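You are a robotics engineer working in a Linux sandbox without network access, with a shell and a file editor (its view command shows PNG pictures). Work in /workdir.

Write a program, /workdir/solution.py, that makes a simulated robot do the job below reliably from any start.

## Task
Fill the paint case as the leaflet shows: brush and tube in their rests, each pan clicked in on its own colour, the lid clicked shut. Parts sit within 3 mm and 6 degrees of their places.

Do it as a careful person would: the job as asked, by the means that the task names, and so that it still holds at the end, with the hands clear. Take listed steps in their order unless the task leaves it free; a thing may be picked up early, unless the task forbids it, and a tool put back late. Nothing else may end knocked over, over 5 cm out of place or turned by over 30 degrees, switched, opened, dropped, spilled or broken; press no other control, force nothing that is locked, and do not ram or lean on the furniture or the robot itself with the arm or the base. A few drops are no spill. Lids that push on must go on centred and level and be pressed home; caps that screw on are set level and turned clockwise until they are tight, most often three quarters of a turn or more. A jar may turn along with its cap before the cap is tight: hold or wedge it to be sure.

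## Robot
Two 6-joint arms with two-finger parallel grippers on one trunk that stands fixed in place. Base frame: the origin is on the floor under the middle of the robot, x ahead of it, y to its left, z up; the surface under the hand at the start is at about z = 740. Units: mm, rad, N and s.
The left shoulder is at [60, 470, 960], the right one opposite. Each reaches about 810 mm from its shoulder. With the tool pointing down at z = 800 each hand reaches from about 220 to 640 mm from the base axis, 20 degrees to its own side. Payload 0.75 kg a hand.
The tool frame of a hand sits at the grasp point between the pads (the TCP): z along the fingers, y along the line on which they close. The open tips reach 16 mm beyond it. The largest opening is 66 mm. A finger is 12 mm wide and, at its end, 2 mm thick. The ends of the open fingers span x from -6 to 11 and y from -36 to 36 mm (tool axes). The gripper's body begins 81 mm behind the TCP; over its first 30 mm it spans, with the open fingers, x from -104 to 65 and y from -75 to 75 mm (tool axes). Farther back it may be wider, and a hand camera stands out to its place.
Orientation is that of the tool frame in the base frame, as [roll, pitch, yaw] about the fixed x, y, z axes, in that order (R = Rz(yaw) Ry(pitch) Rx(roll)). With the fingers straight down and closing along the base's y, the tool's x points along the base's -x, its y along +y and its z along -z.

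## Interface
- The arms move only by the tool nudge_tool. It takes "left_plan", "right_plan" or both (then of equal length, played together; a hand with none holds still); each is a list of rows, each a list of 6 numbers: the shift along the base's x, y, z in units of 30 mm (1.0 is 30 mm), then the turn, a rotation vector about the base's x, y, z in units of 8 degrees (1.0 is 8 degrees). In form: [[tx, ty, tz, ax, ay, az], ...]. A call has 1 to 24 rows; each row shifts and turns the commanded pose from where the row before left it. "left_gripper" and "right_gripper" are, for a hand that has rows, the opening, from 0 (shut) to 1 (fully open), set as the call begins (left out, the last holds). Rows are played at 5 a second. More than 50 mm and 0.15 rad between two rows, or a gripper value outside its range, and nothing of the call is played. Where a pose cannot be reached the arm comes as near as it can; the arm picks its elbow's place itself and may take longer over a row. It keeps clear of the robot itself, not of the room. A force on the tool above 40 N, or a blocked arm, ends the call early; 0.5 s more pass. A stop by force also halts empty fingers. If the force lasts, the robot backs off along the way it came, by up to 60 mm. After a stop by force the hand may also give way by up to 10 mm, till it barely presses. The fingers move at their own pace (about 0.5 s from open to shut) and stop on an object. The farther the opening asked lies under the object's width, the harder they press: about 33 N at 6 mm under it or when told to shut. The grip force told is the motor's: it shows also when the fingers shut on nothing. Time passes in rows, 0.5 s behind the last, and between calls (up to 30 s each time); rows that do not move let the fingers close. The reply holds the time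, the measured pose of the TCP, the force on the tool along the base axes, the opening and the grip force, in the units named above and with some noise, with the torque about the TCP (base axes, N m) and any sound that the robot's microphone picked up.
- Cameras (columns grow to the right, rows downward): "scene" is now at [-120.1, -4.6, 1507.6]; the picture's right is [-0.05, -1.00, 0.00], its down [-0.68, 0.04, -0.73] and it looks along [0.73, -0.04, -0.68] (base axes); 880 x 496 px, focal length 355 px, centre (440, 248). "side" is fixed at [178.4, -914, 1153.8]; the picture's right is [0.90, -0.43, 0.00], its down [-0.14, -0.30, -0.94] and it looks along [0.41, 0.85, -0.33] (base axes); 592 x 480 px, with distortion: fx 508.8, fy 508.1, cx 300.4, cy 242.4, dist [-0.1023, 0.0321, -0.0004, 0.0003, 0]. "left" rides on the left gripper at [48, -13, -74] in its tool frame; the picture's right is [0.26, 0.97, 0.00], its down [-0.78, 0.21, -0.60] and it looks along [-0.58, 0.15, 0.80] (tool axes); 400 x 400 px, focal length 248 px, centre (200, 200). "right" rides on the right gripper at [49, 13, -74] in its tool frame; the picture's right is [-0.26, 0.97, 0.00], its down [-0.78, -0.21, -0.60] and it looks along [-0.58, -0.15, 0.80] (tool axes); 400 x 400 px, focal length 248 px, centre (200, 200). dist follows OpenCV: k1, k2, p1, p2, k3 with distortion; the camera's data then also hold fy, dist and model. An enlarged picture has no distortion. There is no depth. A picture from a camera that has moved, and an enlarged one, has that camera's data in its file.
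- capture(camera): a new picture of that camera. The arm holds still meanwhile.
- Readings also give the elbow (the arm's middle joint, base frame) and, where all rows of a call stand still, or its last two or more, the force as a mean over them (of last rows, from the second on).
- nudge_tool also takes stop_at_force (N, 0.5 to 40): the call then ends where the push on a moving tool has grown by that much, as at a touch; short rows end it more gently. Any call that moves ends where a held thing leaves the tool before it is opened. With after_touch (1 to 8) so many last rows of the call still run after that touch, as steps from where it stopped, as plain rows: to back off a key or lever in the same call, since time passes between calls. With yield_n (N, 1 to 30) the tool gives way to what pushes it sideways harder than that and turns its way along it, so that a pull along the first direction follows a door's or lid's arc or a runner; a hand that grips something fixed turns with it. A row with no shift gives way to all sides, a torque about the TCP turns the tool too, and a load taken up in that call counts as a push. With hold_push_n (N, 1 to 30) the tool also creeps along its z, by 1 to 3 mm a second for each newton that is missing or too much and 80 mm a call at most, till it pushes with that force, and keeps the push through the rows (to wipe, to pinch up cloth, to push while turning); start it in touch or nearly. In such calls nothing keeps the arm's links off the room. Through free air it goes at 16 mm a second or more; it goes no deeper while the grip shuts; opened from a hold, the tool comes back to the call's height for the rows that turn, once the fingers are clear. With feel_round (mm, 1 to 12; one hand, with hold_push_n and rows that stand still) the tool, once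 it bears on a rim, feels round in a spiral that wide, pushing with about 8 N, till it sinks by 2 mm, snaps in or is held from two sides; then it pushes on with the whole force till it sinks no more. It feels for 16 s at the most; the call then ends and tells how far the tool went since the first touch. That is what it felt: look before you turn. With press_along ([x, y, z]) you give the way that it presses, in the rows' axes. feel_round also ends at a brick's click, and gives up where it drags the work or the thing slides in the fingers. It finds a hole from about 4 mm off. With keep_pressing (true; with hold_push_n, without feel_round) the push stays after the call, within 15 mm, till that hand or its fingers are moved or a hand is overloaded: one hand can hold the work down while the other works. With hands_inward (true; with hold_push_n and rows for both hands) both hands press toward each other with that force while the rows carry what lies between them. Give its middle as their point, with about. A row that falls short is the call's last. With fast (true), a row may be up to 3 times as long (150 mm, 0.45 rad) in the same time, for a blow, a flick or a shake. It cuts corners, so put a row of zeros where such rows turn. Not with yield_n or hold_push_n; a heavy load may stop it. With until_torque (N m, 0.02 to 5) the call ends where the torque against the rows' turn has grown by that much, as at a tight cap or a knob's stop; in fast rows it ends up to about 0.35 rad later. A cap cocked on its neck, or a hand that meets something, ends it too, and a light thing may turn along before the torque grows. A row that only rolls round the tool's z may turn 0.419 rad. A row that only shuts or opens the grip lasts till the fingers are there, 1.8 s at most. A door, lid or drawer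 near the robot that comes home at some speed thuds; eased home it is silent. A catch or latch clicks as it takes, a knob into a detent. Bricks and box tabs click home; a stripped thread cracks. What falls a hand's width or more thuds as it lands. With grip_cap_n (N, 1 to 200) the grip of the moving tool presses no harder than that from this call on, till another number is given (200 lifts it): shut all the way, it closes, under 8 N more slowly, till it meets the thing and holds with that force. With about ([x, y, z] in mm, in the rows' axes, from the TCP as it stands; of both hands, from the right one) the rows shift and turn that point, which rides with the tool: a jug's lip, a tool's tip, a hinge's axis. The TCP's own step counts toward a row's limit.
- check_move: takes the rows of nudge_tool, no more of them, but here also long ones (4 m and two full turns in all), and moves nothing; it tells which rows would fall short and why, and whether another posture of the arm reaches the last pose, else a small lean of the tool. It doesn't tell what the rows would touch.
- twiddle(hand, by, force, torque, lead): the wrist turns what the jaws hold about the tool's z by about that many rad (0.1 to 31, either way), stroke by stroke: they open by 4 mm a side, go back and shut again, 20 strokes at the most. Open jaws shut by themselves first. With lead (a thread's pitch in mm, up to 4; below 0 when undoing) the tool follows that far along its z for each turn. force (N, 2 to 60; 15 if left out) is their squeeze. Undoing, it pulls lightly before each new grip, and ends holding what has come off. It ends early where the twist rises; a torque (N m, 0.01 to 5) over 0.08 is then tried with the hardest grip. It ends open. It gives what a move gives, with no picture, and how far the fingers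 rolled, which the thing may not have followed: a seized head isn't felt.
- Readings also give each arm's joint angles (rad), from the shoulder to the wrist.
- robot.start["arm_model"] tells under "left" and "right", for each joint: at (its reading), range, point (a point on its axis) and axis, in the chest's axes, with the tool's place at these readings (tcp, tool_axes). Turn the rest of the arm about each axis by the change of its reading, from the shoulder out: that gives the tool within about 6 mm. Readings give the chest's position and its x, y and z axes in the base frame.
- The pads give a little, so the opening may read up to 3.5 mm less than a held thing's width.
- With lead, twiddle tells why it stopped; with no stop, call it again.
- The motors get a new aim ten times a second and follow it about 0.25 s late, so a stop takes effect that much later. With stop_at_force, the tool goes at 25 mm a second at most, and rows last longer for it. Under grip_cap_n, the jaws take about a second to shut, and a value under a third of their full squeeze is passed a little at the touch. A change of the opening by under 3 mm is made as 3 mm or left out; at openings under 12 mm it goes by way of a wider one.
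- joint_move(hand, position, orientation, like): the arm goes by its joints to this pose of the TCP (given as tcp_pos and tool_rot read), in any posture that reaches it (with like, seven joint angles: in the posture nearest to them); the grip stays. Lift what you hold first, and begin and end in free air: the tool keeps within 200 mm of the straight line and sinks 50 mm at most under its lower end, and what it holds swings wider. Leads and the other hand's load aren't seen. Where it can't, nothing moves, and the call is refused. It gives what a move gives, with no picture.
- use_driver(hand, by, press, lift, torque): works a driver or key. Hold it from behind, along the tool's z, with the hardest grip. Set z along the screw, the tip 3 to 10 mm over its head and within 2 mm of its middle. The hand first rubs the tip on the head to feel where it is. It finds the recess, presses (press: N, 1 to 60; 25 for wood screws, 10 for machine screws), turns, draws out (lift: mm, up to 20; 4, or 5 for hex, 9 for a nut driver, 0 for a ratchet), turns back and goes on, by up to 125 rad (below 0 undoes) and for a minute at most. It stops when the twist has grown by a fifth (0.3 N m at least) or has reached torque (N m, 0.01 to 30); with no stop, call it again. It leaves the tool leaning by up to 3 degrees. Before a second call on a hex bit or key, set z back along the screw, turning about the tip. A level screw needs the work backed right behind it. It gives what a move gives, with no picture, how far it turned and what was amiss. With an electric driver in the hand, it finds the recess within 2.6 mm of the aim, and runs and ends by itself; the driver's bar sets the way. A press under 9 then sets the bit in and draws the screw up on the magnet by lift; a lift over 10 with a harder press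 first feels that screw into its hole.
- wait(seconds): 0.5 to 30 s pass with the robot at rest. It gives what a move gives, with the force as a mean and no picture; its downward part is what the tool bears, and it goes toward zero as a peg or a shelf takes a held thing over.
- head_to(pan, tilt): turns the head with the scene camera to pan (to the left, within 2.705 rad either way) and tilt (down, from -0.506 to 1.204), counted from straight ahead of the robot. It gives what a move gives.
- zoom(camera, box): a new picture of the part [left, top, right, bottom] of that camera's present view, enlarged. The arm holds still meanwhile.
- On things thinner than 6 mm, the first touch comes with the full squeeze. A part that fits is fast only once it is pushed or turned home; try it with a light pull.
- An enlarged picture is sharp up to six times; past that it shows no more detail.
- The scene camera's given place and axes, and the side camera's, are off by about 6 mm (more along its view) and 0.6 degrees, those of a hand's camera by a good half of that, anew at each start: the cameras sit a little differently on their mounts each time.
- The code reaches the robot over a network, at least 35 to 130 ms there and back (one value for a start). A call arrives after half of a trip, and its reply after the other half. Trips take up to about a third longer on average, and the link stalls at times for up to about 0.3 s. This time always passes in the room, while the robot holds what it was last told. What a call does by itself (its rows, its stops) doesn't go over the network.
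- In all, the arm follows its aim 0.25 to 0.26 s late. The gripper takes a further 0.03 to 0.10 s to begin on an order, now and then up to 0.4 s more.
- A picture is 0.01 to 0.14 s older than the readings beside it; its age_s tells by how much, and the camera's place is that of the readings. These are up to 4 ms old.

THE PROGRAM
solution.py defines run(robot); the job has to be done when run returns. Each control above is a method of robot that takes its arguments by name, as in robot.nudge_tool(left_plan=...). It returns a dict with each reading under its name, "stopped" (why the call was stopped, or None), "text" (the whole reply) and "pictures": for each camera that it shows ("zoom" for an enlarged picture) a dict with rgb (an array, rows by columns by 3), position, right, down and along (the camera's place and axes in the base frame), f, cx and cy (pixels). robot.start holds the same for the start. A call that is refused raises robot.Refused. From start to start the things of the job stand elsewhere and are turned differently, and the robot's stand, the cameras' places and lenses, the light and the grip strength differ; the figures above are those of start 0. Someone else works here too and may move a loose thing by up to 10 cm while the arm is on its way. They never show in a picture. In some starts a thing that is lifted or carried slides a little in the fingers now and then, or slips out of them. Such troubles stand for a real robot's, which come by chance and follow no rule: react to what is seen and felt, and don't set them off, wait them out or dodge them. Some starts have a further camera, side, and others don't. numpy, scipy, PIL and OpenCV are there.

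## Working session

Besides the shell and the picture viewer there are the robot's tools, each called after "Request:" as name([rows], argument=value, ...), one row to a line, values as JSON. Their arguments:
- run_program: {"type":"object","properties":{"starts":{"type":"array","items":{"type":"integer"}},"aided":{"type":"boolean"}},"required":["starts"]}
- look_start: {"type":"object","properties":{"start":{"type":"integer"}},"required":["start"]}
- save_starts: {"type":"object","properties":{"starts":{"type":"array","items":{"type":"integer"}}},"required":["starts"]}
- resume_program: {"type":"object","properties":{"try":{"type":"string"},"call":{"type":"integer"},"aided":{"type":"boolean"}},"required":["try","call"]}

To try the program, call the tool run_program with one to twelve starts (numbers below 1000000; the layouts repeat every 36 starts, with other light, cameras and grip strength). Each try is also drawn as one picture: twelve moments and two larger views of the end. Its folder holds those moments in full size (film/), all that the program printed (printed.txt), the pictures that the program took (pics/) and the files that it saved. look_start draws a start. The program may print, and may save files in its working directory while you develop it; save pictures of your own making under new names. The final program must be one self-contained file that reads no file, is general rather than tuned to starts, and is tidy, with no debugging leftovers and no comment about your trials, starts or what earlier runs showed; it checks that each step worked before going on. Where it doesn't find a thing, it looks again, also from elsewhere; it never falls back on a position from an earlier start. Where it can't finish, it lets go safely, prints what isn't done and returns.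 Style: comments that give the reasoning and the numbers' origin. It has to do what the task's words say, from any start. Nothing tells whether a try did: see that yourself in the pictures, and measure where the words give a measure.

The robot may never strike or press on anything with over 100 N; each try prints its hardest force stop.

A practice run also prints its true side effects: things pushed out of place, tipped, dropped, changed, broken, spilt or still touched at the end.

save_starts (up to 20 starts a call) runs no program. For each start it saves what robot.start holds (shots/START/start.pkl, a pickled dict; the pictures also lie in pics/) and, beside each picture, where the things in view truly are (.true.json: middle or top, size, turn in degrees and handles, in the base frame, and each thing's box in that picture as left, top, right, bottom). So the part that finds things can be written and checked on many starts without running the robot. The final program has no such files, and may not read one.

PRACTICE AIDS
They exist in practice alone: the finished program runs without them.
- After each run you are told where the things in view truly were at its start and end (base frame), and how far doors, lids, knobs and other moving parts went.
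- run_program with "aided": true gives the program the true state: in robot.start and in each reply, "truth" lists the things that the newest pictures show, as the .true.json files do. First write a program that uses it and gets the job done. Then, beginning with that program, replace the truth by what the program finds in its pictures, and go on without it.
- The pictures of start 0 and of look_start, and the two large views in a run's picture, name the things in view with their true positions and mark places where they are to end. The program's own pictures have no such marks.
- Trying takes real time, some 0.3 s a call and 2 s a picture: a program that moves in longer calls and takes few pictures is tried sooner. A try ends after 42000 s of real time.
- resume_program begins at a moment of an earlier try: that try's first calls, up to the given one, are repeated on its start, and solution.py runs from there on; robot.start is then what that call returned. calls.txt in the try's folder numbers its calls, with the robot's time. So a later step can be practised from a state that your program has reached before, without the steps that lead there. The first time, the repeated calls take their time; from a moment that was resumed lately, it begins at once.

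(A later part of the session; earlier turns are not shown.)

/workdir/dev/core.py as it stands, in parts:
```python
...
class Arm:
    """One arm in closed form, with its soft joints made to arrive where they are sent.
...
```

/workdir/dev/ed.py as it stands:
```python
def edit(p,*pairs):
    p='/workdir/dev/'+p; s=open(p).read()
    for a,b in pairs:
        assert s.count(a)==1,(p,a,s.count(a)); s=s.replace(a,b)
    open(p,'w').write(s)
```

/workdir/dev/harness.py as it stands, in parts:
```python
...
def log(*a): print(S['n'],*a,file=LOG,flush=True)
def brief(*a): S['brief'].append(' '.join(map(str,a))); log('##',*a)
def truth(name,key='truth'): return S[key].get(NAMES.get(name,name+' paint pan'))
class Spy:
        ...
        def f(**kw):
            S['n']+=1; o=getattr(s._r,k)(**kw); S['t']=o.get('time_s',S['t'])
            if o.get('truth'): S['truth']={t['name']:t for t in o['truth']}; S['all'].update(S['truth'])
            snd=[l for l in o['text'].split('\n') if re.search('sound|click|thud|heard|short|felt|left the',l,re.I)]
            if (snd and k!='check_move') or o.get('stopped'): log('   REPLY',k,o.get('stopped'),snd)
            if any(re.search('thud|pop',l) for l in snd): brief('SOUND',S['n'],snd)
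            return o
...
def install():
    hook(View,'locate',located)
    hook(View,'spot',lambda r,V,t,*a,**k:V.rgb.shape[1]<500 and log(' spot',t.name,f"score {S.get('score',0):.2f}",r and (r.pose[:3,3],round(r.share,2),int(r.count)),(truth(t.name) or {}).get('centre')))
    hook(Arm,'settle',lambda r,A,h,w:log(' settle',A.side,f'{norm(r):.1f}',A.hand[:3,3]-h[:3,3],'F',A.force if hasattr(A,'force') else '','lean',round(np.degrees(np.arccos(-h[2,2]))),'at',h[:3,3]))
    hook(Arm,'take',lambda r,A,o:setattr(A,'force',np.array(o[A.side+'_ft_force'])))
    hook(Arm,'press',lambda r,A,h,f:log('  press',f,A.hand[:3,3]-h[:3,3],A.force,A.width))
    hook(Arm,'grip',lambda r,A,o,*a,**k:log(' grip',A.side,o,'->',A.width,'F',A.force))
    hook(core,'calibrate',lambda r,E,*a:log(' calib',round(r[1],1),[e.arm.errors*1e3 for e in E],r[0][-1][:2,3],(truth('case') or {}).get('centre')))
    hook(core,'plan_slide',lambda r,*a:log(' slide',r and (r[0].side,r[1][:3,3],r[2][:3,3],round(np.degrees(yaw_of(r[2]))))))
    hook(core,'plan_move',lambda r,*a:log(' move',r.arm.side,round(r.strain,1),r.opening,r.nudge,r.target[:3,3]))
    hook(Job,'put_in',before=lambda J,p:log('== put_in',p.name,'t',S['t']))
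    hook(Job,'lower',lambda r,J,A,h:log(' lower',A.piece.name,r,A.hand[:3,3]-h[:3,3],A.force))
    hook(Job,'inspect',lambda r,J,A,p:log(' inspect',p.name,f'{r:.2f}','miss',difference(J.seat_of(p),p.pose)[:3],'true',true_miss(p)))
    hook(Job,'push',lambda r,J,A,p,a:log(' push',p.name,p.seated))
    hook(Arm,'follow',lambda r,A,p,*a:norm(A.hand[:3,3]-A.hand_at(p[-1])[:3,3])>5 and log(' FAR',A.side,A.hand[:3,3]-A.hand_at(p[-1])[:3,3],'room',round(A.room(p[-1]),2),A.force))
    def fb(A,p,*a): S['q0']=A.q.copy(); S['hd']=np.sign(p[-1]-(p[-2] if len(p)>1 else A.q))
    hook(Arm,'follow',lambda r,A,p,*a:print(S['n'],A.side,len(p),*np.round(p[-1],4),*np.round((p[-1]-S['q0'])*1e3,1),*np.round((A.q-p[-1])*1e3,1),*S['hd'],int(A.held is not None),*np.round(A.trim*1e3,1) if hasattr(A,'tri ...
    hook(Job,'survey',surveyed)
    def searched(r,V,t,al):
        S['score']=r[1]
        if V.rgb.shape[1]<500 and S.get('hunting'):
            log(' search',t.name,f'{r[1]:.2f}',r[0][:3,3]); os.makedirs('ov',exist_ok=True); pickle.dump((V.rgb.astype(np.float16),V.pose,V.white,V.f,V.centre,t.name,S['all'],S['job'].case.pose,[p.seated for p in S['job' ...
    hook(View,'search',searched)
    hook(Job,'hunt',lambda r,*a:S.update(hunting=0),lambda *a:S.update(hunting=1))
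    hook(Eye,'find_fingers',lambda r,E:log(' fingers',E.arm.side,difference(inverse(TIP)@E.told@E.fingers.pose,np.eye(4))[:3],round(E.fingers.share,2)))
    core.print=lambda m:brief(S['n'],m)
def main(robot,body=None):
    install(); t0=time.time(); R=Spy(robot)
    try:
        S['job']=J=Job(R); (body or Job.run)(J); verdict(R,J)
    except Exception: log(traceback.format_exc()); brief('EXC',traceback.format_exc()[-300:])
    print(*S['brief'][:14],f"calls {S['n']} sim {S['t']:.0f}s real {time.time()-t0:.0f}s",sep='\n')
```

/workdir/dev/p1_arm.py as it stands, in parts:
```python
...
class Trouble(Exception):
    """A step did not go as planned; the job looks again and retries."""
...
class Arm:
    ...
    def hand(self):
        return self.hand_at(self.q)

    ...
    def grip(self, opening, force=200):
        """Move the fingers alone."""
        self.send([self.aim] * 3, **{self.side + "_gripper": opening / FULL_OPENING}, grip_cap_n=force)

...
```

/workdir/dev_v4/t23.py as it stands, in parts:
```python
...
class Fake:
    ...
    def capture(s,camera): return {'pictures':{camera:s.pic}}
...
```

```bash
cd /workdir/dev
cat >> harness.py <<'E'
def dropper(robot,p=.6):
    """Practice only: opens the fingers on the way, once a piece, to try the recovery."""
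    rng=np.random.default_rng(int(abs(robot.start['left_tcp_pos'][0])*10)); done=set(); f=Arm.follow
    def follow(A,path,*a):
        if sys._getframe(2).f_code.co_name=='carry' and A.piece.name not in done:
            done.add(A.piece.name)
            if rng.random()<p:
                u=rng.choice([rng.uniform(.1,.3),rng.uniform(.3,.8),rng.uniform(.8,1)]); k=max(2,int(len(path)*u)); f(A,path[:k]); A.grip(A.piece.width+12); A.robot.capture(camera=A.side); t=truth(A.piece.name)
                A.grip(0); S.setdefault('drops',[]).append(A.piece.name); log('## DROP',A.piece.name,round(u,2),A.hand[:3,3],t and (t['centre'],t['tilt'])); raise Trouble('drop '+A.piece.name)
        return f(A,path,*a)
    Arm.follow=follow
E
python - <<'E'
from ed import edit
edit('harness.py',("    core.print=lambda m:brief(S['n'],m)","    core.print=lambda m:(log if 'drop ' in m else brief)(S['n'],m)"),
("""    print(*S['brief'][:14],f"calls""","""    print(*S['brief'][:14],*([S['drops']] if 'drops' in S else []),f"calls"""),
("if sys._getframe(2).f_code.co_name=='carry' and","if 'carry' in [sys._getframe(i).f_code.co_name for i in (1,2,3)] and"))
E
cat > ../solution.py <<'E'
import sys; sys.path.insert(0,'/workdir/dev')
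from harness import *
def run(robot): dropper(robot); main(robot)
E
```

```text
(no output)
```

Request:
run_program(starts=[60,64,68,70,71,72], aided=true)

```text
start 60: the program ran to its end; ended at 2431 s after 1489 calls; force stops 3, the hardest at 42 N; side effects: none; picture: runs/028_start60/film.png
truly, at the start (base frame, mm): paint case middle [540.0, -2.0, 747.0], turned 84.0 degrees; short brush middle [625.0, 363.0, 754.0], turned -90.0 degrees; paint tube middle [625.0, 232.0, 754.0], turned -90.0 degrees; teal paint pan middle [425.0, 392.0, 751.0], turned 90.0 degrees; red paint pan middle [543.0, 255.0, 751.0], turned 22.0 degrees; black paint pan middle [432.0, 276.0, 751.0], turned 17.0 degrees; yellow paint pan middle [490.0, 392.0, 751.0], turned 90.0 degrees; purple paint pan middle [490.0, 317.0, 751.0], turned 90.0 degrees; white paint pan middle [490.0, 242.0, 751.0], turned 90.0 degrees; green paint pan middle [555.0, 392.0, 751.0], turned 90.0 degrees; pink paint pan middle [546.0, 341.0, 751.0], turned 126.0 degrees; blue paint pan middle [430.0, -232.0, 751.0], turned 91.0 degrees; brown paint pan middle [496.0, -231.0, 751.0], turned 91.0 degrees; orange paint pan middle [562.0, -230.0, 751.0], turned 91.0 degrees; grey paint pan middle [626.0, -242.0, 751.0], turned 37.0 degrees; case lid middle [531.0, -368.0, 762.0], turned 1.0 degrees
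truly, at the end (base frame, mm): paint case middle [330.0, 16.0, 747.0], turned 97.0 degrees; short brush middle [335.0, -23.0, 755.0], turned 97.0 degrees; paint tube middle [320.0, 97.0, 755.0], turned 97.0 degrees; teal paint pan middle [423.0, 392.0, 751.0], turned 90.0 degrees; red paint pan middle [297.0, -8.0, 753.0], turned -6.0 degrees; black paint pan middle [430.0, 276.0, 751.0], turned 17.0 degrees; yellow paint pan middle [306.0, -83.0, 753.0], turned 34.0 degrees; purple paint pan middle [287.0, 68.0, 753.0], turned -6.0 degrees; white paint pan middle [489.0, 242.0, 751.0], turned 90.0 degrees; green paint pan middle [553.0, 392.0, 751.0], turned 90.0 degrees; pink paint pan middle [292.0, 30.0, 753.0], turned -25.0 degrees; blue paint pan middle [283.0, 105.0, 753.0], turned 67.0 degrees; brown paint pan middle [496.0, -231.0, 751.0], turned 91.0 degrees; orange paint pan middle [302.0, -45.0, 753.0], turned 127.0 degrees; grey paint pan middle [626.0, -242.0, 751.0], turned 37.0 degrees; case lid middle [531.0, -368.0, 762.0], turned 1.0 degrees
VERDICT ['green [ 403.  -231.2   -2. ]', 'teal [ 456.9 -102.1   -2. ]', 'brown [-246.4  -98.7   -2. ]', 'grey [-349.2 -226.4   -2. ]', 'white [ 109.9 -149.4   -2. ]', 'black [226.9 -94.9  -2. ]', 'lid [-405.6 -152.7   -3. ]'] ['tube [-1.7  0.1  0. ] 0', 'brush [-0.3 -0.2  0. ] 0']
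252 Setback: the orange is not where it was.
696 Setback: the left arm stopped: stopped in row 2 (left hand): the force on the tool passed its limit at 42 N (the readings are from after the stop); the commanded pose is now the measured one.
730 Setback: the left arm stopped: stopped in row 2 (left hand): the force on the tool passed its limit at 41 N (the readings are from after the stop); the commanded pose is now the measured one.
799 Setback: the right arm stopped: stopped in row 2 (right hand): the force on the tool passed its limit at 41 N (the readings are from after the stop); the commanded pose is now the measured one.
1488 Not in place: pink, green, teal, brown, grey, white, black, lid.
['brush', 'red', 'orange', 'blue', 'purple', 'pink']
calls 1489 sim 2431s real 2857s

start 64: the program ran to its end; ended at 1645 s after 840 calls; force stops 0; side effects: none; picture: runs/028_start64/film.png
truly, at the start (base frame, mm): paint case middle [568.0, -40.0, 747.0], turned 25.0 degrees; short brush middle [700.0, 346.0, 754.0], turned -90.0 degrees; paint tube middle [700.0, 215.0, 754.0], turned -90.0 degrees; teal paint pan middle [500.0, 375.0, 751.0], turned 90.0 degrees; red paint pan middle [500.0, 300.0, 751.0], turned 90.0 degrees; black paint pan middle [531.0, 221.0, 751.0], turned -136.0 degrees; yellow paint pan middle [565.0, 375.0, 751.0], turned 90.0 degrees; purple paint pan middle [653.0, 207.0, 751.0], turned -143.0 degrees; white paint pan middle [598.0, 221.0, 751.0], turned 10.0 degrees; green paint pan middle [630.0, 375.0, 751.0], turned 90.0 degrees; pink paint pan middle [648.0, 263.0, 751.0], turned -1.0 degrees; blue paint pan middle [496.0, -228.0, 751.0], turned 90.0 degrees; brown paint pan middle [562.0, -228.0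, 751.0], turned 90.0 degrees; orange paint pan middle [628.0, -228.0, 751.0], turned 90.0 degrees; grey paint pan middle [681.0, -263.0, 751.0], turned 145.0 degrees; case lid middle [595.0, -365.0, 762.0], turned 0.0 degrees
truly, at the end (base frame, mm): paint case middle [332.0, 0.0, 747.0], turned -89.0 degrees; short brush middle [332.0, 41.0, 755.0], turned -89.0 degrees; paint tube middle [334.0, -81.0, 755.0], turned -89.0 degrees; teal paint pan middle [295.0, 95.0, 753.0], turned 36.0 degrees; red paint pan middle [368.0, 20.0, 753.0], turned 52.0 degrees; black paint pan middle [297.0, -19.0, 753.0], turned -96.0 degrees; yellow paint pan middle [367.0, 96.0, 753.0], turned 47.0 degrees; purple paint pan middle [369.0, -56.0, 753.0], turned -178.0 degrees; white paint pan middle [298.0, -95.0, 753.0], turned -32.0 degrees; green paint pan middle [296.0, 57.0, 753.0], turned -8.0 degrees; pink paint pan middle [369.0, -18.0, 753.0], turned 49.0 degrees; blue paint pan middle [370.0, -94.0, 753.0], turned 111.0 degrees; brown paint pan middle [296.0, 19.0, 753.0], turned 125.0 degrees; orange paint pan middle [368.0, 58.0, 753.0], turned 124.0 degrees; grey paint pan middle [297.0, -57.0, 753.0], turned -154.0 degrees; case lid middle [332.0, 0.0, 765.0], turned 91.0 degrees
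VERDICT ok ['tube [-2.3  0.6  0. ] 0', 'brush [-2.   0.7  0. ] 0']
25 Setback: the case is not where it was.
47 Setback: there is no way to carry the tube.
68 Setback: there is no way to carry the tube.
89 Setback: there is no way to carry the tube.
131 Setback: there is no way to carry the tube.
190 Setback: the fingers missed the brush.
206 Setback: the left arm stopped: stopped in row 6 (left hand): the held thing left the tool; the commanded pose is now the measured one.
728 Setback: the black is not where it was.
737 Setback: the black is not where it was.
839 The case is filled and shut.
['pink', 'green', 'teal', 'brown', 'grey', 'black']
calls 840 sim 1645s real 1858s

start 68: the program ran to its end; ended at 2435 s after 1587 calls; force stops 5, the hardest at 42 N; side effects: none; picture: runs/028_start68/film.png
truly, at the start (base frame, mm): paint case middle [487.0, 53.0, 747.0], turned 112.0 degrees; short brush middle [650.0, 396.0, 754.0], turned -90.0 degrees; paint tube middle [522.0, 276.0, 751.0], turned -128.0 degrees; teal paint pan middle [450.0, 425.0, 751.0], turned 90.0 degrees; red paint pan middle [450.0, 350.0, 751.0], turned 90.0 degrees; black paint pan middle [438.0, 284.0, 751.0], turned -80.0 degrees; yellow paint pan middle [515.0, 425.0, 751.0], turned 90.0 degrees; purple paint pan middle [515.0, 350.0, 751.0], turned 90.0 degrees; white paint pan middle [581.0, 259.0, 751.0], turned 152.0 degrees; green paint pan middle [580.0, 425.0, 751.0], turned 90.0 degrees; pink paint pan middle [580.0, 350.0, 751.0], turned 90.0 degrees; blue paint pan middle [446.0, -178.0, 751.0], turned 90.0 degrees; brown paint pan middle [512.0, -178.0, 751.0], turned 90.0 degrees; orange paint pan middle [578.0, -178.0, 751.0], turned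 90.0 degrees; grey paint pan middle [644.0, -178.0, 751.0], turned 90.0 degrees; case lid middle [545.0, -315.0, 762.0], turned 0.0 degrees
truly, at the end (base frame, mm): paint case middle [323.0, 14.0, 747.0], turned 91.0 degrees; short brush middle [324.0, -24.0, 755.0], turned 91.0 degrees; paint tube middle [321.0, 97.0, 755.0], turned 91.0 degrees; teal paint pan middle [450.0, 425.0, 751.0], turned 90.0 degrees; red paint pan middle [287.0, -6.0, 753.0], turned 12.0 degrees; black paint pan middle [438.0, 284.0, 751.0], turned -80.0 degrees; yellow paint pan middle [289.0, -82.0, 753.0], turned -86.0 degrees; purple paint pan middle [515.0, 350.0, 751.0], turned 90.0 degrees; white paint pan middle [581.0, 259.0, 751.0], turned 152.0 degrees; green paint pan middle [580.0, 425.0, 751.0], turned 90.0 degrees; pink paint pan middle [580.0, 350.0, 751.0], turned 90.0 degrees; blue paint pan middle [446.0, -178.0, 751.0], turned 90.0 degrees; brown paint pan middle [512.0, -178.0, 751.0], turned 90.0 degrees; orange paint pan middle [288.0, -44.0, 753.0], turned 79.0 degrees; grey paint pan middle [644.0, -178.0, 751.0], turned 90.0 degrees; case lid middle [545.0, -315.0, 762.0], turned 0.0 degrees
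VERDICT ['blue [-289.1 -155.6   -2. ]', 'purple [ 275.6 -233.8   -2. ]', 'pink [ 312.5 -298.8   -2. ]', 'green [ 463.5 -228.1   -2. ]', 'teal [503.7 -98.2  -2. ]', 'brown [-176.3 -149.6   -2. ]', 'grey [-254.6 -281.6   -2. ]', 'white [ 145.5 -226.2   -2. ]', 'black [249.  -83.7  -2. ]', 'lid [-332.8 -216.2   -3. ]'] ['tube [-0.3  0.6  0. ] 0', 'brush [ 1.  -0.3  0. ] 0']
478 Setback: the right arm stopped: stopped in row 2 (right hand): the force on the tool passed its limit at 40 N (the readings are from after the stop); the commanded pose is now the measured one.
1327 Setback: the right arm stopped: stopped in row 2 (right hand): the force on the tool passed its limit at 42 N (the readings are from after the stop); the commanded pose is now the measured one.
1364 Setback: the right arm stopped: stopped in row 2 (right hand): the force on the tool passed its limit at 42 N (the readings are from after the stop); the commanded pose is now the measured one.
1452 Setback: the right arm stopped: stopped in row 2 (right hand): the force on the tool passed its limit at 41 N (the readings are from after the stop); the commanded pose is now the measured one.
1580 Setback: the right arm stopped: stopped in row 2 (right hand): the force on the tool passed its limit at 40 N (the readings are from after the stop); the commanded pose is now the measured one.
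1586 Not in place: orange, blue, purple, pink, green, teal, brown, grey, white, black, lid.
['tube', 'brush', 'red', 'yellow', 'orange']
calls 1587 sim 2434s real 2812s

start 70: the program ran to its end; ended at 1557 s after 817 calls; force stops 0; side effects: none; picture: runs/028_start70/film.png
truly, at the start (base frame, mm): paint case middle [543.0, 26.0, 747.0], turned -176.0 degrees; short brush middle [633.0, 400.0, 754.0], turned -88.0 degrees; paint tube middle [637.0, 269.0, 754.0], turned -88.0 degrees; teal paint pan middle [432.0, 423.0, 751.0], turned 92.0 degrees; red paint pan middle [435.0, 348.0, 751.0], turned 92.0 degrees; black paint pan middle [425.0, 282.0, 751.0], turned 11.0 degrees; yellow paint pan middle [497.0, 425.0, 751.0], turned 92.0 degrees; purple paint pan middle [579.0, 295.0, 751.0], turned -151.0 degrees; white paint pan middle [492.0, 248.0, 751.0], turned -93.0 degrees; green paint pan middle [562.0, 427.0, 751.0], turned 92.0 degrees; pink paint pan middle [545.0, 379.0, 751.0], turned -149.0 degrees; blue paint pan middle [425.0, -170.0, 751.0], turned 95.0 degrees; brown paint pan middle [491.0, -165.0, 751.0], turned 95.0 degrees; orange paint pan middle [556.0, -160.0, 751.0], turned 95.0 degrees; grey paint pan middle [623.0, -193.0, 751.0], turned 82.0 degrees; case lid middle [535.0, -299.0, 762.0], turned 5.0 degrees
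truly, at the end (base frame, mm): paint case middle [396.0, 17.0, 747.0], turned -148.0 degrees; short brush middle [430.0, 38.0, 755.0], turned -148.0 degrees; paint tube middle [322.0, -30.0, 755.0], turned -148.0 degrees; teal paint pan middle [433.0, 423.0, 751.0], turned 92.0 degrees; red paint pan middle [431.0, -4.0, 753.0], turned 49.0 degrees; black paint pan middle [425.0, 282.0, 751.0], turned 11.0 degrees; yellow paint pan middle [496.0, 37.0, 753.0], turned 58.0 degrees; purple paint pan middle [367.0, -44.0, 753.0], turned 160.0 degrees; white paint pan middle [492.0, 248.0, 751.0], turned -93.0 degrees; green paint pan middle [563.0, 427.0, 751.0], turned 92.0 degrees; pink paint pan middle [401.0, -19.0, 761.0], turned -18.0 degrees; blue paint pan middle [335.0, -64.0, 753.0], turned 100.0 degrees; brown paint pan middle [491.0, -165.0, 751.0], turned 95.0 degrees; orange paint pan middle [464.0, 16.0, 753.0], turned 113.0 degrees; grey paint pan middle [623.0, -193.0, 751.0], turned 82.0 degrees; case lid middle [535.0, -299.0, 762.0], turned 5.0 degrees
VERDICT ['tube [4.4 0.6 0. ]', 'pink [-4.2 -2.8  8. ]', 'green [-301.9 -223.2   -2. ]', 'teal [-151.5 -288.7   -2. ]', 'brown [ 34.9 240.7  -2. ]', 'grey [-138.2  334.4   -2. ]', 'white [-298.8 -109.    -2. ]', 'black [-184.  -173.4   -2. ]', 'lid [ 49.6 341.6  -3. ]'] ['tube [4.4 0.6 0. ] 0', 'brush [-1.   0.2  0. ] 0']
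468 Setback: the pink is not where it was.
529 Setback: the fingers missed the pink.
538 Setback: the pink is not where it was.
593 Setback: the pink is not where it was.
641 Setback: the pink is not where it was.
682 Setback: something is in the fingers' way.
812 Setback: the fingers missed the pink.
816 Not in place: pink, green, teal, brown, grey, white, black, lid.
['tube', 'brush', 'yellow', 'orange', 'purple', 'pink']
calls 817 sim 1557s real 1643s

start 71: the program ran to its end; ended at 2568 s after 1684 calls; force stops 5, the hardest at 43 N; side effects: none; picture: runs/028_start71/film.png
truly, at the start (base frame, mm): paint case middle [534.0, -49.0, 747.0], turned 65.0 degrees; short brush middle [644.0, 306.0, 754.0], turned -92.0 degrees; paint tube middle [524.0, 291.0, 751.0], turned -174.0 degrees; teal paint pan middle [446.0, 344.0, 751.0], turned 88.0 degrees; red paint pan middle [438.0, 245.0, 751.0], turned -22.0 degrees; black paint pan middle [501.0, 172.0, 751.0], turned 67.0 degrees; yellow paint pan middle [510.0, 341.0, 751.0], turned 88.0 degrees; purple paint pan middle [594.0, 245.0, 751.0], turned -74.0 degrees; white paint pan middle [497.0, 235.0, 751.0], turned 162.0 degrees; green paint pan middle [575.0, 338.0, 751.0], turned 88.0 degrees; pink paint pan middle [553.0, 198.0, 751.0], turned 0.0 degrees; blue paint pan middle [457.0, -254.0, 751.0], turned -79.0 degrees; brown paint pan middle [510.0, -283.0, 751.0], turned 23.0 degrees; orange paint pan middle [580.0, -264.0, 751.0], turned 91.0 degrees; grey paint pan middle [646.0, -263.0, 751.0], turned 91.0 degrees; case lid middle [550.0, -402.0, 762.0], turned 1.0 degrees
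truly, at the end (base frame, mm): paint case middle [344.0, -20.0, 747.0], turned 87.0 degrees; short brush middle [342.0, -57.0, 755.0], turned 87.0 degrees; paint tube middle [348.0, 65.0, 755.0], turned 87.0 degrees; teal paint pan middle [445.0, 344.0, 751.0], turned 88.0 degrees; red paint pan middle [307.0, -38.0, 753.0], turned -139.0 degrees; black paint pan middle [501.0, 172.0, 751.0], turned 67.0 degrees; yellow paint pan middle [510.0, 341.0, 751.0], turned 88.0 degrees; purple paint pan middle [593.0, 245.0, 751.0], turned -74.0 degrees; white paint pan middle [496.0, 235.0, 751.0], turned 163.0 degrees; green paint pan middle [575.0, 338.0, 751.0], turned 88.0 degrees; pink paint pan middle [553.0, 198.0, 751.0], turned 0.0 degrees; blue paint pan middle [457.0, -254.0, 751.0], turned -79.0 degrees; brown paint pan middle [510.0, -283.0, 751.0], turned 23.0 degrees; orange paint pan middle [580.0, -264.0, 751.0], turned 91.0 degrees; grey paint pan middle [646.0, -263.0, 751.0], turned 91.0 degrees; case lid middle [550.0, -402.0, 762.0], turned 1.0 degrees
VERDICT ['yellow [ 464.2 -182.9   -2. ]', 'orange [-174.3 -284.4   -2. ]', 'blue [-322.8 -161.1   -2. ]', 'purple [ 220.7 -270.8   -2. ]', 'pink [ 209.6 -233.3   -2. ]', 'green [ 426.6 -175.9   -2. ]', 'teal [463.8 -45.8  -2. ]', 'brown [-235.  -143.5   -2. ]', 'grey [-283.9 -278.3   -2. ]', 'white [ 167.6 -102.4   -2. ]', 'black [ 181.  -110.7   -2. ]', 'lid [-370.7 -225.7   -3. ]'] ['tube [1.8 0.5 0. ] 0', 'brush [1.9 0.1 0. ] 0']
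454 Setback: the right arm stopped: stopped in row 2 (right hand): the force on the tool passed its limit at 40 N (the readings are from after the stop); the commanded pose is now the measured one.
575 Setback: the right arm stopped: stopped in row 2 (right hand): the force on the tool passed its limit at 42 N (the readings are from after the stop); the commanded pose is now the measured one.
733 Setback: the right arm stopped: stopped in row 2 (right hand): the force on the tool passed its limit at 42 N (the readings are from after the stop); the commanded pose is now the measured one.
830 Setback: the right arm stopped: stopped in row 2 (right hand): the force on the tool passed its limit at 43 N (the readings are from after the stop); the commanded pose is now the measured one.
1095 Setback: something is in the fingers' way.
1617 Setback: the right arm stopped: stopped in row 2 (right hand): the force on the tool passed its limit at 41 N (the readings are from after the stop); the commanded pose is now the measured one.
1683 Not in place: red, yellow, orange, blue, purple, pink, green, teal, brown, grey, white, black, lid.
['brush', 'red']
calls 1684 sim 2568s real 3054s

start 72: the program ran to its end; ended at 2705 s after 1788 calls; force stops 2, the hardest at 42 N; side effects: none; picture: runs/028_start72/film.png
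truly, at the start (base frame, mm): paint case middle [540.0, -76.0, 747.0], turned -50.0 degrees; short brush middle [699.0, 314.0, 754.0], turned -89.0 degrees; paint tube middle [649.0, 214.0, 751.0], turned -11.0 degrees; teal paint pan middle [498.0, 340.0, 751.0], turned 91.0 degrees; red paint pan middle [499.0, 265.0, 751.0], turned 91.0 degrees; black paint pan middle [501.0, 190.0, 751.0], turned 91.0 degrees; yellow paint pan middle [563.0, 341.0, 751.0], turned 91.0 degrees; purple paint pan middle [557.0, 246.0, 751.0], turned -151.0 degrees; white paint pan middle [576.0, 180.0, 751.0], turned -102.0 degrees; green paint pan middle [628.0, 342.0, 751.0], turned 91.0 degrees; pink paint pan middle [629.0, 267.0, 751.0], turned 91.0 degrees; blue paint pan middle [481.0, -283.0, 751.0], turned 89.0 degrees; brown paint pan middle [547.0, -313.0, 751.0], turned -108.0 degrees; orange paint pan middle [602.0, -293.0, 751.0], turned 56.0 degrees; grey paint pan middle [672.0, -303.0, 751.0], turned 175.0 degrees; case lid middle [578.0, -421.0, 762.0], turned -1.0 degrees
truly, at the end (base frame, mm): paint case middle [378.0, -21.0, 747.0], turned -124.0 degrees; short brush middle [403.0, 17.0, 755.0], turned -124.0 degrees; paint tube middle [334.0, -87.0, 755.0], turned -124.0 degrees; teal paint pan middle [497.0, 340.0, 751.0], turned 91.0 degrees; red paint pan middle [418.0, -25.0, 753.0], turned 98.0 degrees; black paint pan middle [500.0, 190.0, 751.0], turned 91.0 degrees; yellow paint pan middle [460.0, 38.0, 753.0], turned 64.0 degrees; purple paint pan middle [556.0, 246.0, 751.0], turned -151.0 degrees; white paint pan middle [575.0, 181.0, 751.0], turned -102.0 degrees; green paint pan middle [627.0, 342.0, 751.0], turned 91.0 degrees; pink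 paint pan middle [628.0, 267.0, 751.0], turned 91.0 degrees; blue paint pan middle [355.0, -120.0, 753.0], turned 126.0 degrees; brown paint pan middle [547.0, -313.0, 751.0], turned -108.0 degrees; orange paint pan middle [439.0, 7.0, 753.0], turned 92.0 degrees; grey paint pan middle [672.0, -303.0, 751.0], turned 175.0 degrees; case lid middle [578.0, -421.0, 762.0], turned -1.0 degrees
VERDICT ['tube [-4.   0.4  0. ]', 'brush [-6.5 -0.5  0. ]', 'purple [-377.9  -37.7   -2. ]', 'pink [-397.6   10.2   -2. ]', 'green [-383.2   39.4   -2. ]', 'teal [-270.8  -67.2   -2. ]', 'brown [166.6 339.4  -2. ]', 'grey [ 12.4 437.4  -2. ]', 'white [-372.6   86.4   -2. ]', 'black [-262.1   19.2   -2. ]', 'lid [219.8 389.5  -3. ]'] ['tube [-4.   0.4  0. ] 0', 'brush [-6.5 -0.5  0. ] 0']
137 Setback: the red is not where it was.
385 Setback: the right arm stopped: stopped in row 2 (right hand): the force on the tool passed its limit at 42 N (the readings are from after the stop); the commanded pose is now the measured one.
1143 Setback: the blue is not where it was.
1424 Setback: the right arm stopped: stopped in row 2 (right hand): the force on the tool passed its limit at 42 N (the readings are from after the stop); the commanded pose is now the measured one.
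1787 Not in place: blue, purple, pink, green, teal, brown, grey, white, black, lid.
['red', 'yellow', 'blue']
calls 1788 sim 2705s real 3143s
```

```bash
cd /workdir/runs; grep -h "DROP" 028_start*/log.txt | cut -c1-130
```

```text
116 ## DROP brush 0.14 [625.7 367.4 775.2] ([624.0, 363.0, 754.0], 45)
188 ## DROP red 0.2 [546.6 258.8 779.5] ([537.0, 251.0, 751.0], 0)
273 ## DROP orange 0.48 [ 540.4 -213.3  785.3] ([529.0, -219.0, 751.0], 0)
316 ## DROP blue 0.83 [317.2  69.2 783.7] ([309.0, 66.0, 758.0], 0)
377 ## DROP purple 0.87 [324.   94.5 780.2] ([312.0, 72.0, 758.0], 0)
443 ## DROP pink 0.47 [484.6 257.9 781.5] ([452.0, 309.0, 751.0], 180)
422 ## DROP pink 0.89 [394.1   6.8 783.8] ([426.0, -18.0, 747.0], 0)
467 ## DROP green 0.92 [313.5  70.9 782. ] ([304.0, 65.0, 758.0], 13)
534 ## DROP teal 0.97 [303.7 100.5 782.7] ([297.0, 97.0, 755.0], 0)
599 ## DROP brown 0.29 [ 567.  -217.6  783.1] ([556.0, -223.0, 751.0], 0)
643 ## DROP grey 0.66 [ 460.4 -134.6  787. ] ([452.0, -140.0, 747.0], 0)
718 ## DROP black 0.91 [315.6  -1.9 781.2] ([313.0, -22.0, 758.0], 0)
71 ## DROP tube 0.81 [364.9 124.2 773.4] ([350.0, 125.0, 758.0], 23)
132 ## DROP brush 0.58 [494.8 169.9 771.7] ([485.0, 175.0, 745.0], 6)
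225 ## DROP red 0.89 [319.5  22.5 780.4] ([310.0, 25.0, 758.0], 0)
288 ## DROP yellow 0.66 [391.3 108.3 782.1] ([366.0, 120.0, 753.0], 0)
354 ## DROP orange 0.84 [338.7 -52.3 779.1] ([316.0, -51.0, 763.0], 157)
69 ## DROP tube 0.1 [632.5 267.4 762.2] ([638.0, 270.0, 754.0], 23)
118 ## DROP brush 0.75 [469.9 113.4 776.8] ([476.0, 115.0, 756.0], 22)
228 ## DROP yellow 0.28 [496.1 417.8 783.2] ([498.0, 418.0, 751.0], 0)
282 ## DROP orange 0.67 [511.8 -82.5 786.2] ([513.0, -82.0, 747.0], 0)
357 ## DROP purple 0.81 [392.2  -4.7 782.9] ([398.0, -3.0, 760.0], 39)
434 ## DROP pink 0.82 [414.3  21.7 784. ] ([424.0, 19.0, 762.0], 58)
126 ## DROP brush 0.81 [369.8  -6.1 774.4] ([388.0, -10.0, 756.0], 122)
207 ## DROP red 0.66 [364.1 101.1 781.5] ([350.0, 139.0, 747.0], 180)
159 ## DROP red 0.17 [498.  228.9 770.6] ([500.0, 226.0, 751.0], 0)
203 ## DROP yellow 0.14 [560.2 343.7 769.6] ([564.0, 337.0, 751.0], 0)
284 ## DROP blue 0.24 [ 482.  -281.8  778.9] ([514.0, -322.0, 751.0], 180)
```

```bash
cd /workdir/runs; grep -h -e "left the tool" -e "slipped" 0[12]*_start*/log.txt /dev/null -H | grep '##' | cut -c1-150; awk '$1>=30 && $1<=70' 028_start64/log.txt | grep -v -e spot -e calib -e survey | cut -c1-170; awk '$1>=170 && $1<=215' 028_start64/log.txt | grep -v -e spot -e calib -e survey | cut -c1-190
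```

```text
021_start0/log.txt:64 ## 64 Setback: the left arm stopped: stopped in row 3 (left hand): the held thing left the tool; the commanded pose is now the m
021_start33/log.txt:997 ## 997 Setback: the left arm stopped: stopped in row 4 (left hand): the held thing left the tool; the commanded pose is now th
026_start41/log.txt:556 ## 556 Setback: the right arm stopped: stopped in row 5 (right hand): the held thing left the tool; the commanded pose is now 
028_start64/log.txt:206 ## 206 Setback: the left arm stopped: stopped in row 6 (left hand): the held thing left the tool; the commanded pose is now th
31    off {'tube': 4, 'brush': 1, 'red': 3, 'yellow': 2, 'orange': 10, 'blue': 11, 'purple': 3, 'pink': 1, 'green': 1, 'teal': 3, 'brown': 10, 'grey': 11, 'white': 2, 'bl
31  slide None
31 == put_in tube t 56.1
31  move left 45.1 21 None [645.2  79.5 754.9]
34  locate tube LYING share 0.84 n 69 moved [-1.7  3.   0.2] [-0.  -0.  -0.5] at [705.6 219.9 752.7] -89.3 true ([700.0, 215.0, 754.0], -90.0, 0)
34  move left 43.0 25 None [645.2  79.5 754.9]
37  locate tube ENDWISE share 0.66 n 71 moved [ 0.5 -1.5  0.3] [-0.   0.  -0.5] at [704.1 219.4 753. ] -89.8 true ([700.0, 215.0, 754.0], -90.0, 0)
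37  move left 40.7 25 None [645.2  79.5 754.9]
41  settle left 1.1 [-0.8  0.7  0.1] F [ 0.7 -0.7  0.3] lean 32 at [698.1 224.5 765.9]
46  settle left 0.4 [ 0.3  0.1 -0.2] F [ 1.7 -1.4 -1.8] lean 32 at [704.5 219.1 752.2]
47  grip left 0 -> 12.7 F [2.  0.3 0.1]
47 ## 47 Setback: there is no way to carry the tube.
52  grip left 21 -> 20.8 F [ 3.8 -1.2 -0.6]
57    off {'tube': 3, 'brush': 1, 'red': 3, 'yellow': 3, 'orange': 10, 'blue': 11, 'purple': 3, 'pink': 1, 'green': 1, 'teal': 4, 'brown': 11, 'grey': 11, 'white': 2, 'bl
57  slide None
57 == put_in tube t 118.5
57  move left 48.6 21 None [645.2  79.6 754.9]
60  locate tube LYING share 0.85 n 69 moved [-2.4  3.4 -0.1] [-0.  -0.  -0.3] at [703.8 220.6 752.9] -89.6 true ([698.0, 216.0, 754.0], -90.0, 0)
60  move left 53.4 21 None [645.2  79.6 754.9]
63  locate tube ENDWISE share 0.65 n 68 moved [ 0.4 -0.8  0.1] [-0.   0.  -0.3] at [703.  220.2 752.9] -89.8 true ([698.0, 216.0, 754.0], -90.0, 0)
63  move left 49.9 21 None [645.2  79.6 754.9]
64  settle left 0.9 [-0.5  0.7  0.2] F [-4.1  1.1  0.6] lean 32 at [694.8 225.4 764.7]
67  settle left 0.7 [-0.3 -0.2 -0.6] F [ 3.6 -0.5 -1. ] lean 32 at [701.1 219.9 751.1]
68  grip left 0 -> 14.6 F [ 3.7 -0.9 -1.7]
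68 ## 68 Setback: there is no way to carry the tube.
173  settle left 1.8 [-1.3 -0.1 -1.2] F [ 4.5 -3.4 -0.6] lean 35 at [646.7  79.5 755.2]
173  lower tube True [-1.3 -0.1 -0.7] [ 4.5 -3.4 -0.6]
174  grip left 21 -> 21.0 F [ 6.3 -5.4  1.2]
178  locate tube KNOWN share 0.72 n 60 moved [-1.6  1.4 -0.5] [ 0.   0.  -0.1] at [644.8  80.2 754.6] 30.6 true ([639.0, 76.0, 755.0], 30.0, 23)
178  locate case KNOWN share 1.00 n 124 moved [-1.3  1.4  0.2] [-0.1  0.1  0.2] at [573.4  37.8 746.2] 30.9 true ([568.0, 34.0, 747.0], 31.0, 0)
178  inspect tube 0.15 miss [-0.3 -0.3 -0.5] true (array([-0.8, -0.6,  0. ]), 23)
178 == put_in brush t 420.2
178  move left 11.7 21 None [540.   17.8 755.2]
179  FAR left [1.8 0.5 5.5] room 0.22 [ 4.7 -1.2  0.6]
180  locate brush LYING share 0.89 n 95 moved [-2.8 -3.4  1.5] [ 0.  -0.  -1.7] at [695.9 350.9 755.5] -91.4 true ([692.0, 348.0, 754.0], -92.0, 0)
180  move left 11.2 21 None [540.   17.8 755.2]
183  locate brush ENDWISE share 0.90 n 104 moved [-0.2  1.3  0.6] [ 0.  -0.  -0.2] at [697.2 351.1 756.2] -91.6 true ([692.0, 348.0, 754.0], -92.0, 0)
183  move left 11.3 21 None [540.   17.8 755.2]
187  settle left 0.8 [ 0.1  0.6 -0.5] F [ 4.7 -0.8 -1. ] lean 22 at [692.5 353.7 769.4]
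189  settle left 1.1 [ 0.9 -0.7  0. ] F [ 2.8 -0.2 -0.2] lean 22 at [697.8 350.8 754.6]
190  grip left 0 -> 0.0 F [-1.2 -0.4 -0.1]
190 ## 190 Setback: the fingers missed the brush.
191  grip left 7.0 -> 6.0 F [-1.3 -0.2  0. ]
196    off {'brush': 3, 'red': 4, 'yellow': 4, 'orange': 10, 'blue': 11, 'purple': 3, 'pink': 3, 'green': 3, 'teal': 4, 'brown': 11, 'grey': 11, 'white': 4, 'black': 5, 'lid': 12, 'case': 7}
196  slide ('left', array([-4.5, -0.9,  4.4]), array([376.,   6., 746.]), -59)
199  locate case KNOWN share 0.96 n 222 moved [-0.7 -0.3  0.3] [-0.2  0.2 -0.2] at [573.5  37.1 746.3] 30.8 true ([568.0, 34.0, 747.0], 31.0, 0)
200  settle left 1.0 [ 0.4  0.1 -1. ] F [ 5.  -2.7 -0.7] lean 30 at [566.   40.9 764.6]
203  settle left 0.9 [0.4 0.8 0.1] F [-2.3  1.9 -0.4] lean 30 at [570.1  34.  750.8]
204  grip left 0 -> 3.7 F [-4.4  3.2 -1. ]
206    REPLY nudge_tool stopped in row 6 (left hand): the held thing left the tool; the commanded pose is now the measured one ['stopped in row 6 (left hand): the held thing left the tool; t
206 ## 206 Setback: the left arm stopped: stopped in row 6 (left hand): the held thing left the tool; the commanded pose is now the measured one.
207  grip left 7.0 -> 6.0 F [-0.1  0.9 -0.7]
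208  FAR left [ 4.6 -4.5 10.6] room 0.23 [ 4.5 -4.3 -0.8]
209  FAR left [ 4.3 -4.3  8.7] room 0.32 [ 7.2 -5.1  0.5]
212    off {'brush': 3, 'red': 4, 'yellow': 4, 'orange': 10, 'blue': 11, 'purple': 3, 'pink': 3, 'green': 3, 'teal': 5, 'brown': 10, 'grey': 11, 'white': 4, 'black': 5, 'lid': 12, 'case': 8}
212  slide ('right', array([-4.5,  0.7,  3.2]), array([340.,   6., 746.]), -89)
215  locate case KNOWN share 1.00 n 212 moved [-1.2 -0.9  0.1] [-0.   0.  -0.1] at [421.5  17.4 746.1] -28.9 true ([415.0, 15.0, 747.0], -29.0, 0)
```

```bash
cd /workdir/runs; awk '$1>=443 && $1<=520' 028_start60/log.txt | grep -v -e spot -e calib -e survey -e settle| cut -c1-170 | head -50; echo; awk '$1>=434 && $1<=600' 028_start70/log.txt | grep -v -e calib -e survey -e settle -e 'off {' -e press -e FAR| cut -c1-180 | head -60
```

```text
443  grip left 0 -> 0.0 F [ 2.3 -0.8 -0.9]
443 ## DROP pink 0.47 [484.6 257.9 781.5] ([452.0, 309.0, 751.0], 180)
443 443 Setback: drop pink.
444  grip left 7.0 -> 6.0 F [-0.1  0.1 -0.6]
449    off {'pink': 5, 'green': 4, 'teal': 6, 'brown': 8, 'grey': 9, 'white': 4, 'black': 5, 'lid': 10, 'case': 7}
449  slide None
449 == put_in pink t 815.4
449  move left 1.1 41 None [309.3  31.7 753. ]
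451  locate pink LYING share 0.78 n 67 moved [-4.5  3.6 -0.1] [-0.   0.   0.8] at [454.9 311.8 750.9] -43.2 true ([452.0, 309.0, 751.0], -18.0, 180)
451  move left 1.1 41 None [309.3  31.7 753. ]
455  grip left 0 -> 28.3 F [-0.2  0.1  0.2]
458  locate pink HELD share 0.92 n 54 moved [-0.  -0.2  1.2] [ 0.   0.1 -0. ] at [310.3  31.3 780.9] -53.3 true ([303.0, 30.0, 780.0], -79.0, 180)
458  locate case KNOWN share 0.89 n 144 moved [ 0.2 -0.5 -0. ] [ 0.2  0.3 -0.2] at [347.7  17.2 746. ] 96.4 true ([340.0, 16.0, 747.0], 96.0, 0)
463   press 3 [ 0.1 -1.8  3.9] [-2.4  4.3  7.2] 28.3
464   press 7 [ 0.1 -1.6  3.7] [-2.2  3.6 15.4] 28.3
465  lower pink False [ 0.1 -1.7  3.6] [-2.7  4.3  0.7]
467  locate pink HELD share 0.73 n 44 moved [0.9 0.2 0. ] [ 0.  0. -0.] at [310.8  30.  777.8] -113.7 true ([303.0, 31.0, 777.0], -138.0, 168)
467  locate case KNOWN share 0.88 n 165 moved [-1.1  0.4  0.7] [ 0.  -0.2  0.3] at [347.4  16.1 746.7] 96.7 true ([340.0, 16.0, 747.0], 96.0, 0)
470   press 3 [ 0.7 -1.5  4.6] [-2.3  3.6  8.4] 28.3
471   press 7 [ 0.7 -1.5  4.5] [-0.2 -1.  14. ] 28.3
472  lower pink False [ 0.7 -1.4  4.4] [ 0.9 -2.4  0.3]
474  locate pink HELD share 0.72 n 44 moved [-0.1  0.2 -0. ] [-0. -0. -0.] at [310.5  29.6 779.6] -63.1 true ([303.0, 29.0, 779.0], -88.0, 168)
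474  locate case KNOWN share 0.91 n 144 moved [ 0.8 -0.1  0.3] [ 0.4  0.2 -0.4] at [347.5  16.9 746.3] 96.3 true ([340.0, 16.0, 747.0], 96.0, 0)
477   press 3 [-0.1 -0.3  2.8] [-2.1  2.5  3.7] 28.3
478   press 7 [ 0.  -0.2  2.7] [-2.   4.1 12.1] 28.3
479  lower pink True [-0.  -0.3  2.7] [ 0.6  0.  -0.5]
480  grip left 37 -> 37.3 F [ 0.8 -0.7  0.1]
482  locate pink KNOWN share 0.75 n 65 moved [ 0.3  0.2 -0.5] [-0.  -0.  -0.1] at [309.4  32.2 754.5] 96.2 true ([302.0, 31.0, 753.0], -88.0, 180)
482  locate case KNOWN share 0.90 n 161 moved [-0.4 -0.6 -0.1] [0.3 0.  0.2] at [348.1  16.5 745.9] 96.6 true ([340.0, 16.0, 747.0], 96.0, 0)
482  inspect pink 0.39 miss [0.9 0.7 1.4] true (array([-0.1,  0.2,  0. ]), 180)
485   press 8 [-0.9  0.3  0.3] [-0.3 -1.7 14.7] 0.0
486   press 11 [-0.9  0.3  0.3] [ 0.5  0.  16.5] 0.0
487   press 14 [-0.8  0.4  0.4] [-0.3 -2.1 18.6] 0.0
488   press 17 [-0.8  0.4  0.4] [ 0.3  1.1 21.1] 0.0
489   press 20 [-0.9  0.4  0.4] [ 0.6  1.  21.6] 0.0
490   press 23 [-0.8  0.4  0.4] [ 0.6 -2.3 30.6] 0.0
491   press 26 [-0.7  0.4  0.4] [ 1.8 -2.5 33.8] 0.0
492   press 29 [-0.8  0.4  0.4] [ 0.9 -2.3 33.1] 0.0
493   press 32 [-0.8  0.4  0.4] [ 0.6 -1.6 36.1] 0.0
494  push pink False
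494 == put_in pink t 888.6
494  move left 1.4 41 None [310.2  31.3 753.1]
496  locate pink LYING share 0.79 n 68 moved [ 0.2  0.3 -0.5] [ 0.  -0.   0.1] at [309.2  32.3 753.9] 96.3 true ([302.0, 31.0, 753.0], -88.0, 180)
496  locate case KNOWN share 0.92 n 207 moved [0.7 0.6 0.4] [ 0.5  0.1 -0.2] at [347.4  17.2 746.4] 96.4 true ([340.0, 16.0, 747.0], 96.0, 0)
496  move left 2.9 41 None [309.6  32.1 753.7]
500  grip left 0 -> 28.5 F [-1.   2.1 -0.2]
502  locate pink HELD share 0.85 n 51 moved [-0.9 -0.1  0.9] [0.  0.1 0. ] at [310.2  33.4 780.5] -53.6 true ([303.0, 32.0, 779.0], -108.0, 180)
502  locate case KNOWN share 0.88 n 144 moved [0.5 0.4 0.3] [ 0.3  0.3 -0.2] at [347.   17.7 746.3] 96.2 true ([340.0, 16.0, 747.0], 96.0, 0)
505   press 3 [ 0.  -0.3  3.7] [-0.2 -0.4 10.4] 28.5
506   press 7 [-1.   0.4  2.4] [-1.2  2.5 12.1] 28.5

434  grip left 0 -> 0.0 F [ 2.  -3.  -0.8]
434 ## DROP pink 0.82 [414.3  21.7 784. ] ([424.0, 19.0, 762.0], 58)
434 434 Setback: drop pink.
435  grip left 7.0 -> 5.9 F [ 2.2 -2.3 -0.2]
440  slide None
440 == put_in pink t 796.6
442  search pink 0.23 [711.1 139.1 751. ]
442  spot pink score 0.23 None [424.0, 19.0, 762.0]
446  search pink 0.23 [587.7 -49.4 751. ]
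446  spot pink score 0.23 None [424.0, 19.0, 762.0]
450  search pink 0.25 [619.  198.3 751. ]
450  spot pink score 0.25 None [424.0, 19.0, 762.0]
452  search pink 0.24 [395.2 177.5 751. ]
452  spot pink score 0.24 None [424.0, 19.0, 762.0]
457  search pink 0.23 [ 530.8 -108.7  751. ]
457  spot pink score 0.23 None [424.0, 19.0, 762.0]
459  search pink 0.27 [493.6  -1.6 751. ]
459  spot pink score 0.27 None [424.0, 19.0, 762.0]
461  search pink 0.23 [ 621.9 -136.7  751. ]
461  spot pink score 0.23 None [424.0, 19.0, 762.0]
463  search pink 0.24 [593.7  50.9 751. ]
463  spot pink score 0.24 None [424.0, 19.0, 762.0]
463  search pink 0.23 [711.1 139.1 751. ]
463  spot pink score 0.23 None [424.0, 19.0, 762.0]
463  search pink 0.23 [587.7 -49.4 751. ]
463  spot pink score 0.23 None [424.0, 19.0, 762.0]
463  search pink 0.25 [619.  198.3 751. ]
463  spot pink score 0.25 None [424.0, 19.0, 762.0]
463  search pink 0.24 [395.2 177.5 751. ]
463  spot pink score 0.24 None [424.0, 19.0, 762.0]
463  search pink 0.23 [ 530.8 -108.7  751. ]
463  spot pink score 0.23 None [424.0, 19.0, 762.0]
463  search pink 0.27 [493.6  -1.6 751. ]
463  spot pink score 0.27 None [424.0, 19.0, 762.0]
463  search pink 0.23 [ 621.9 -136.7  751. ]
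463  spot pink score 0.23 None [424.0, 19.0, 762.0]
463  search pink 0.24 [593.7  50.9 751. ]
463  spot pink score 0.24 None [424.0, 19.0, 762.0]
463  search pink 0.68 [419.5  14.6 751. ]
463  spot pink score 0.68 (array([419.9,  15.7, 750.3]), np.float64(0.47), 24) [424.0, 19.0, 762.0]
463  search pink 0.62 [426.2  24.7 751. ]
463  spot pink score 0.62 (array([425.5,  24. , 750.8]), np.float64(0.81), 29) [424.0, 19.0, 762.0]
463  search pink 0.25 [619.  198.3 751. ]
463  spot pink score 0.25 None [424.0, 19.0, 762.0]
463  search pink 0.23 [451.  506.5 751. ]
463  spot pink score 0.23 None [424.0, 19.0, 762.0]
463  search pink 0.26 [579.6 123.9 751. ]
463  spot pink score 0.26 None [424.0, 19.0, 762.0]
463  search pink 0.62 [425.9  23.4 751. ]
463  spot pink score 0.62 (array([425.3,  22.7, 751.1]), np.float64(0.68), 27) [424.0, 19.0, 762.0]
463  search pink 0.23 [ 621.9 -136.7  751. ]
463  spot pink score 0.23 None [424.0, 19.0, 762.0]
463  search pink 0.26 [ 380.  -188.3  751. ]
463  spot pink score 0.26 None [424.0, 19.0, 762.0]
463  move left 31.1 41 [ 1.  -0.1  0. ] [391.7 -32.3 753. ]
468  locate pink LYING share 0.34 n 28 moved [-6.9  7.1 -0.8] [-0.  -0.  -0.2] at [424.8  14.1 750. ] 131.8 true ([424.0, 19.0, 762.0], -146.0, 58)
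468  locate pink FALLEN share 0.51 n 41 moved [-0.3  7.   0.5] [  1.1 -27.8  -0.1] at [420.5  19.1 751.3] 131.6 true ([424.0, 19.0, 762.0], -146.0, 58)
468 ## 468 Setback: the pink is not where it was.
469  grip left 66.0 -> 65.7 F [-0.8  0.5 -0.6]
474  slide None
```

```bash
cd /workdir/runs; python - <<'E'
import cv2,glob,numpy as np
fs=['028_start60/ov/451_pink.png','028_start60/ov/482_pink.png','028_start60/ov/458_pink.png','028_start70/ov/468_pink.png',sorted(glob.glob('028_start60/ov/*_purple.png'))[0]]+[f for f in sorted(glob.glob('028_start70/ov/*_purple.png')) if int(f.split('/')[-1][:3])>357][:1]+[f for f in sorted(glob.glob('028_start68/ov/*_orange.png')) if int(f.split('/')[-1][:3])>354][:1]+[f for f in sorted(glob.glob('028_start70/ov/*_pink.png')) if int(f.split('/')[-1][:3])>600][:1]
print(fs)
ims=[cv2.resize(cv2.imread(f)[40:300,70:330],(400,400),interpolation=cv2.INTER_CUBIC) for f in fs]
cv2.imwrite('/workdir/pics/a.png',np.vstack([np.hstack(ims[:4]),np.hstack(ims[4:8])]))
E
```

```text
['028_start60/ov/451_pink.png', '028_start60/ov/482_pink.png', '028_start60/ov/458_pink.png', '028_start70/ov/468_pink.png', '028_start60/ov/370_purple.png', '028_start70/ov/391_purple.png', '028_start68/ov/383_orange.png', '028_start70/ov/627_pink.png']
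```

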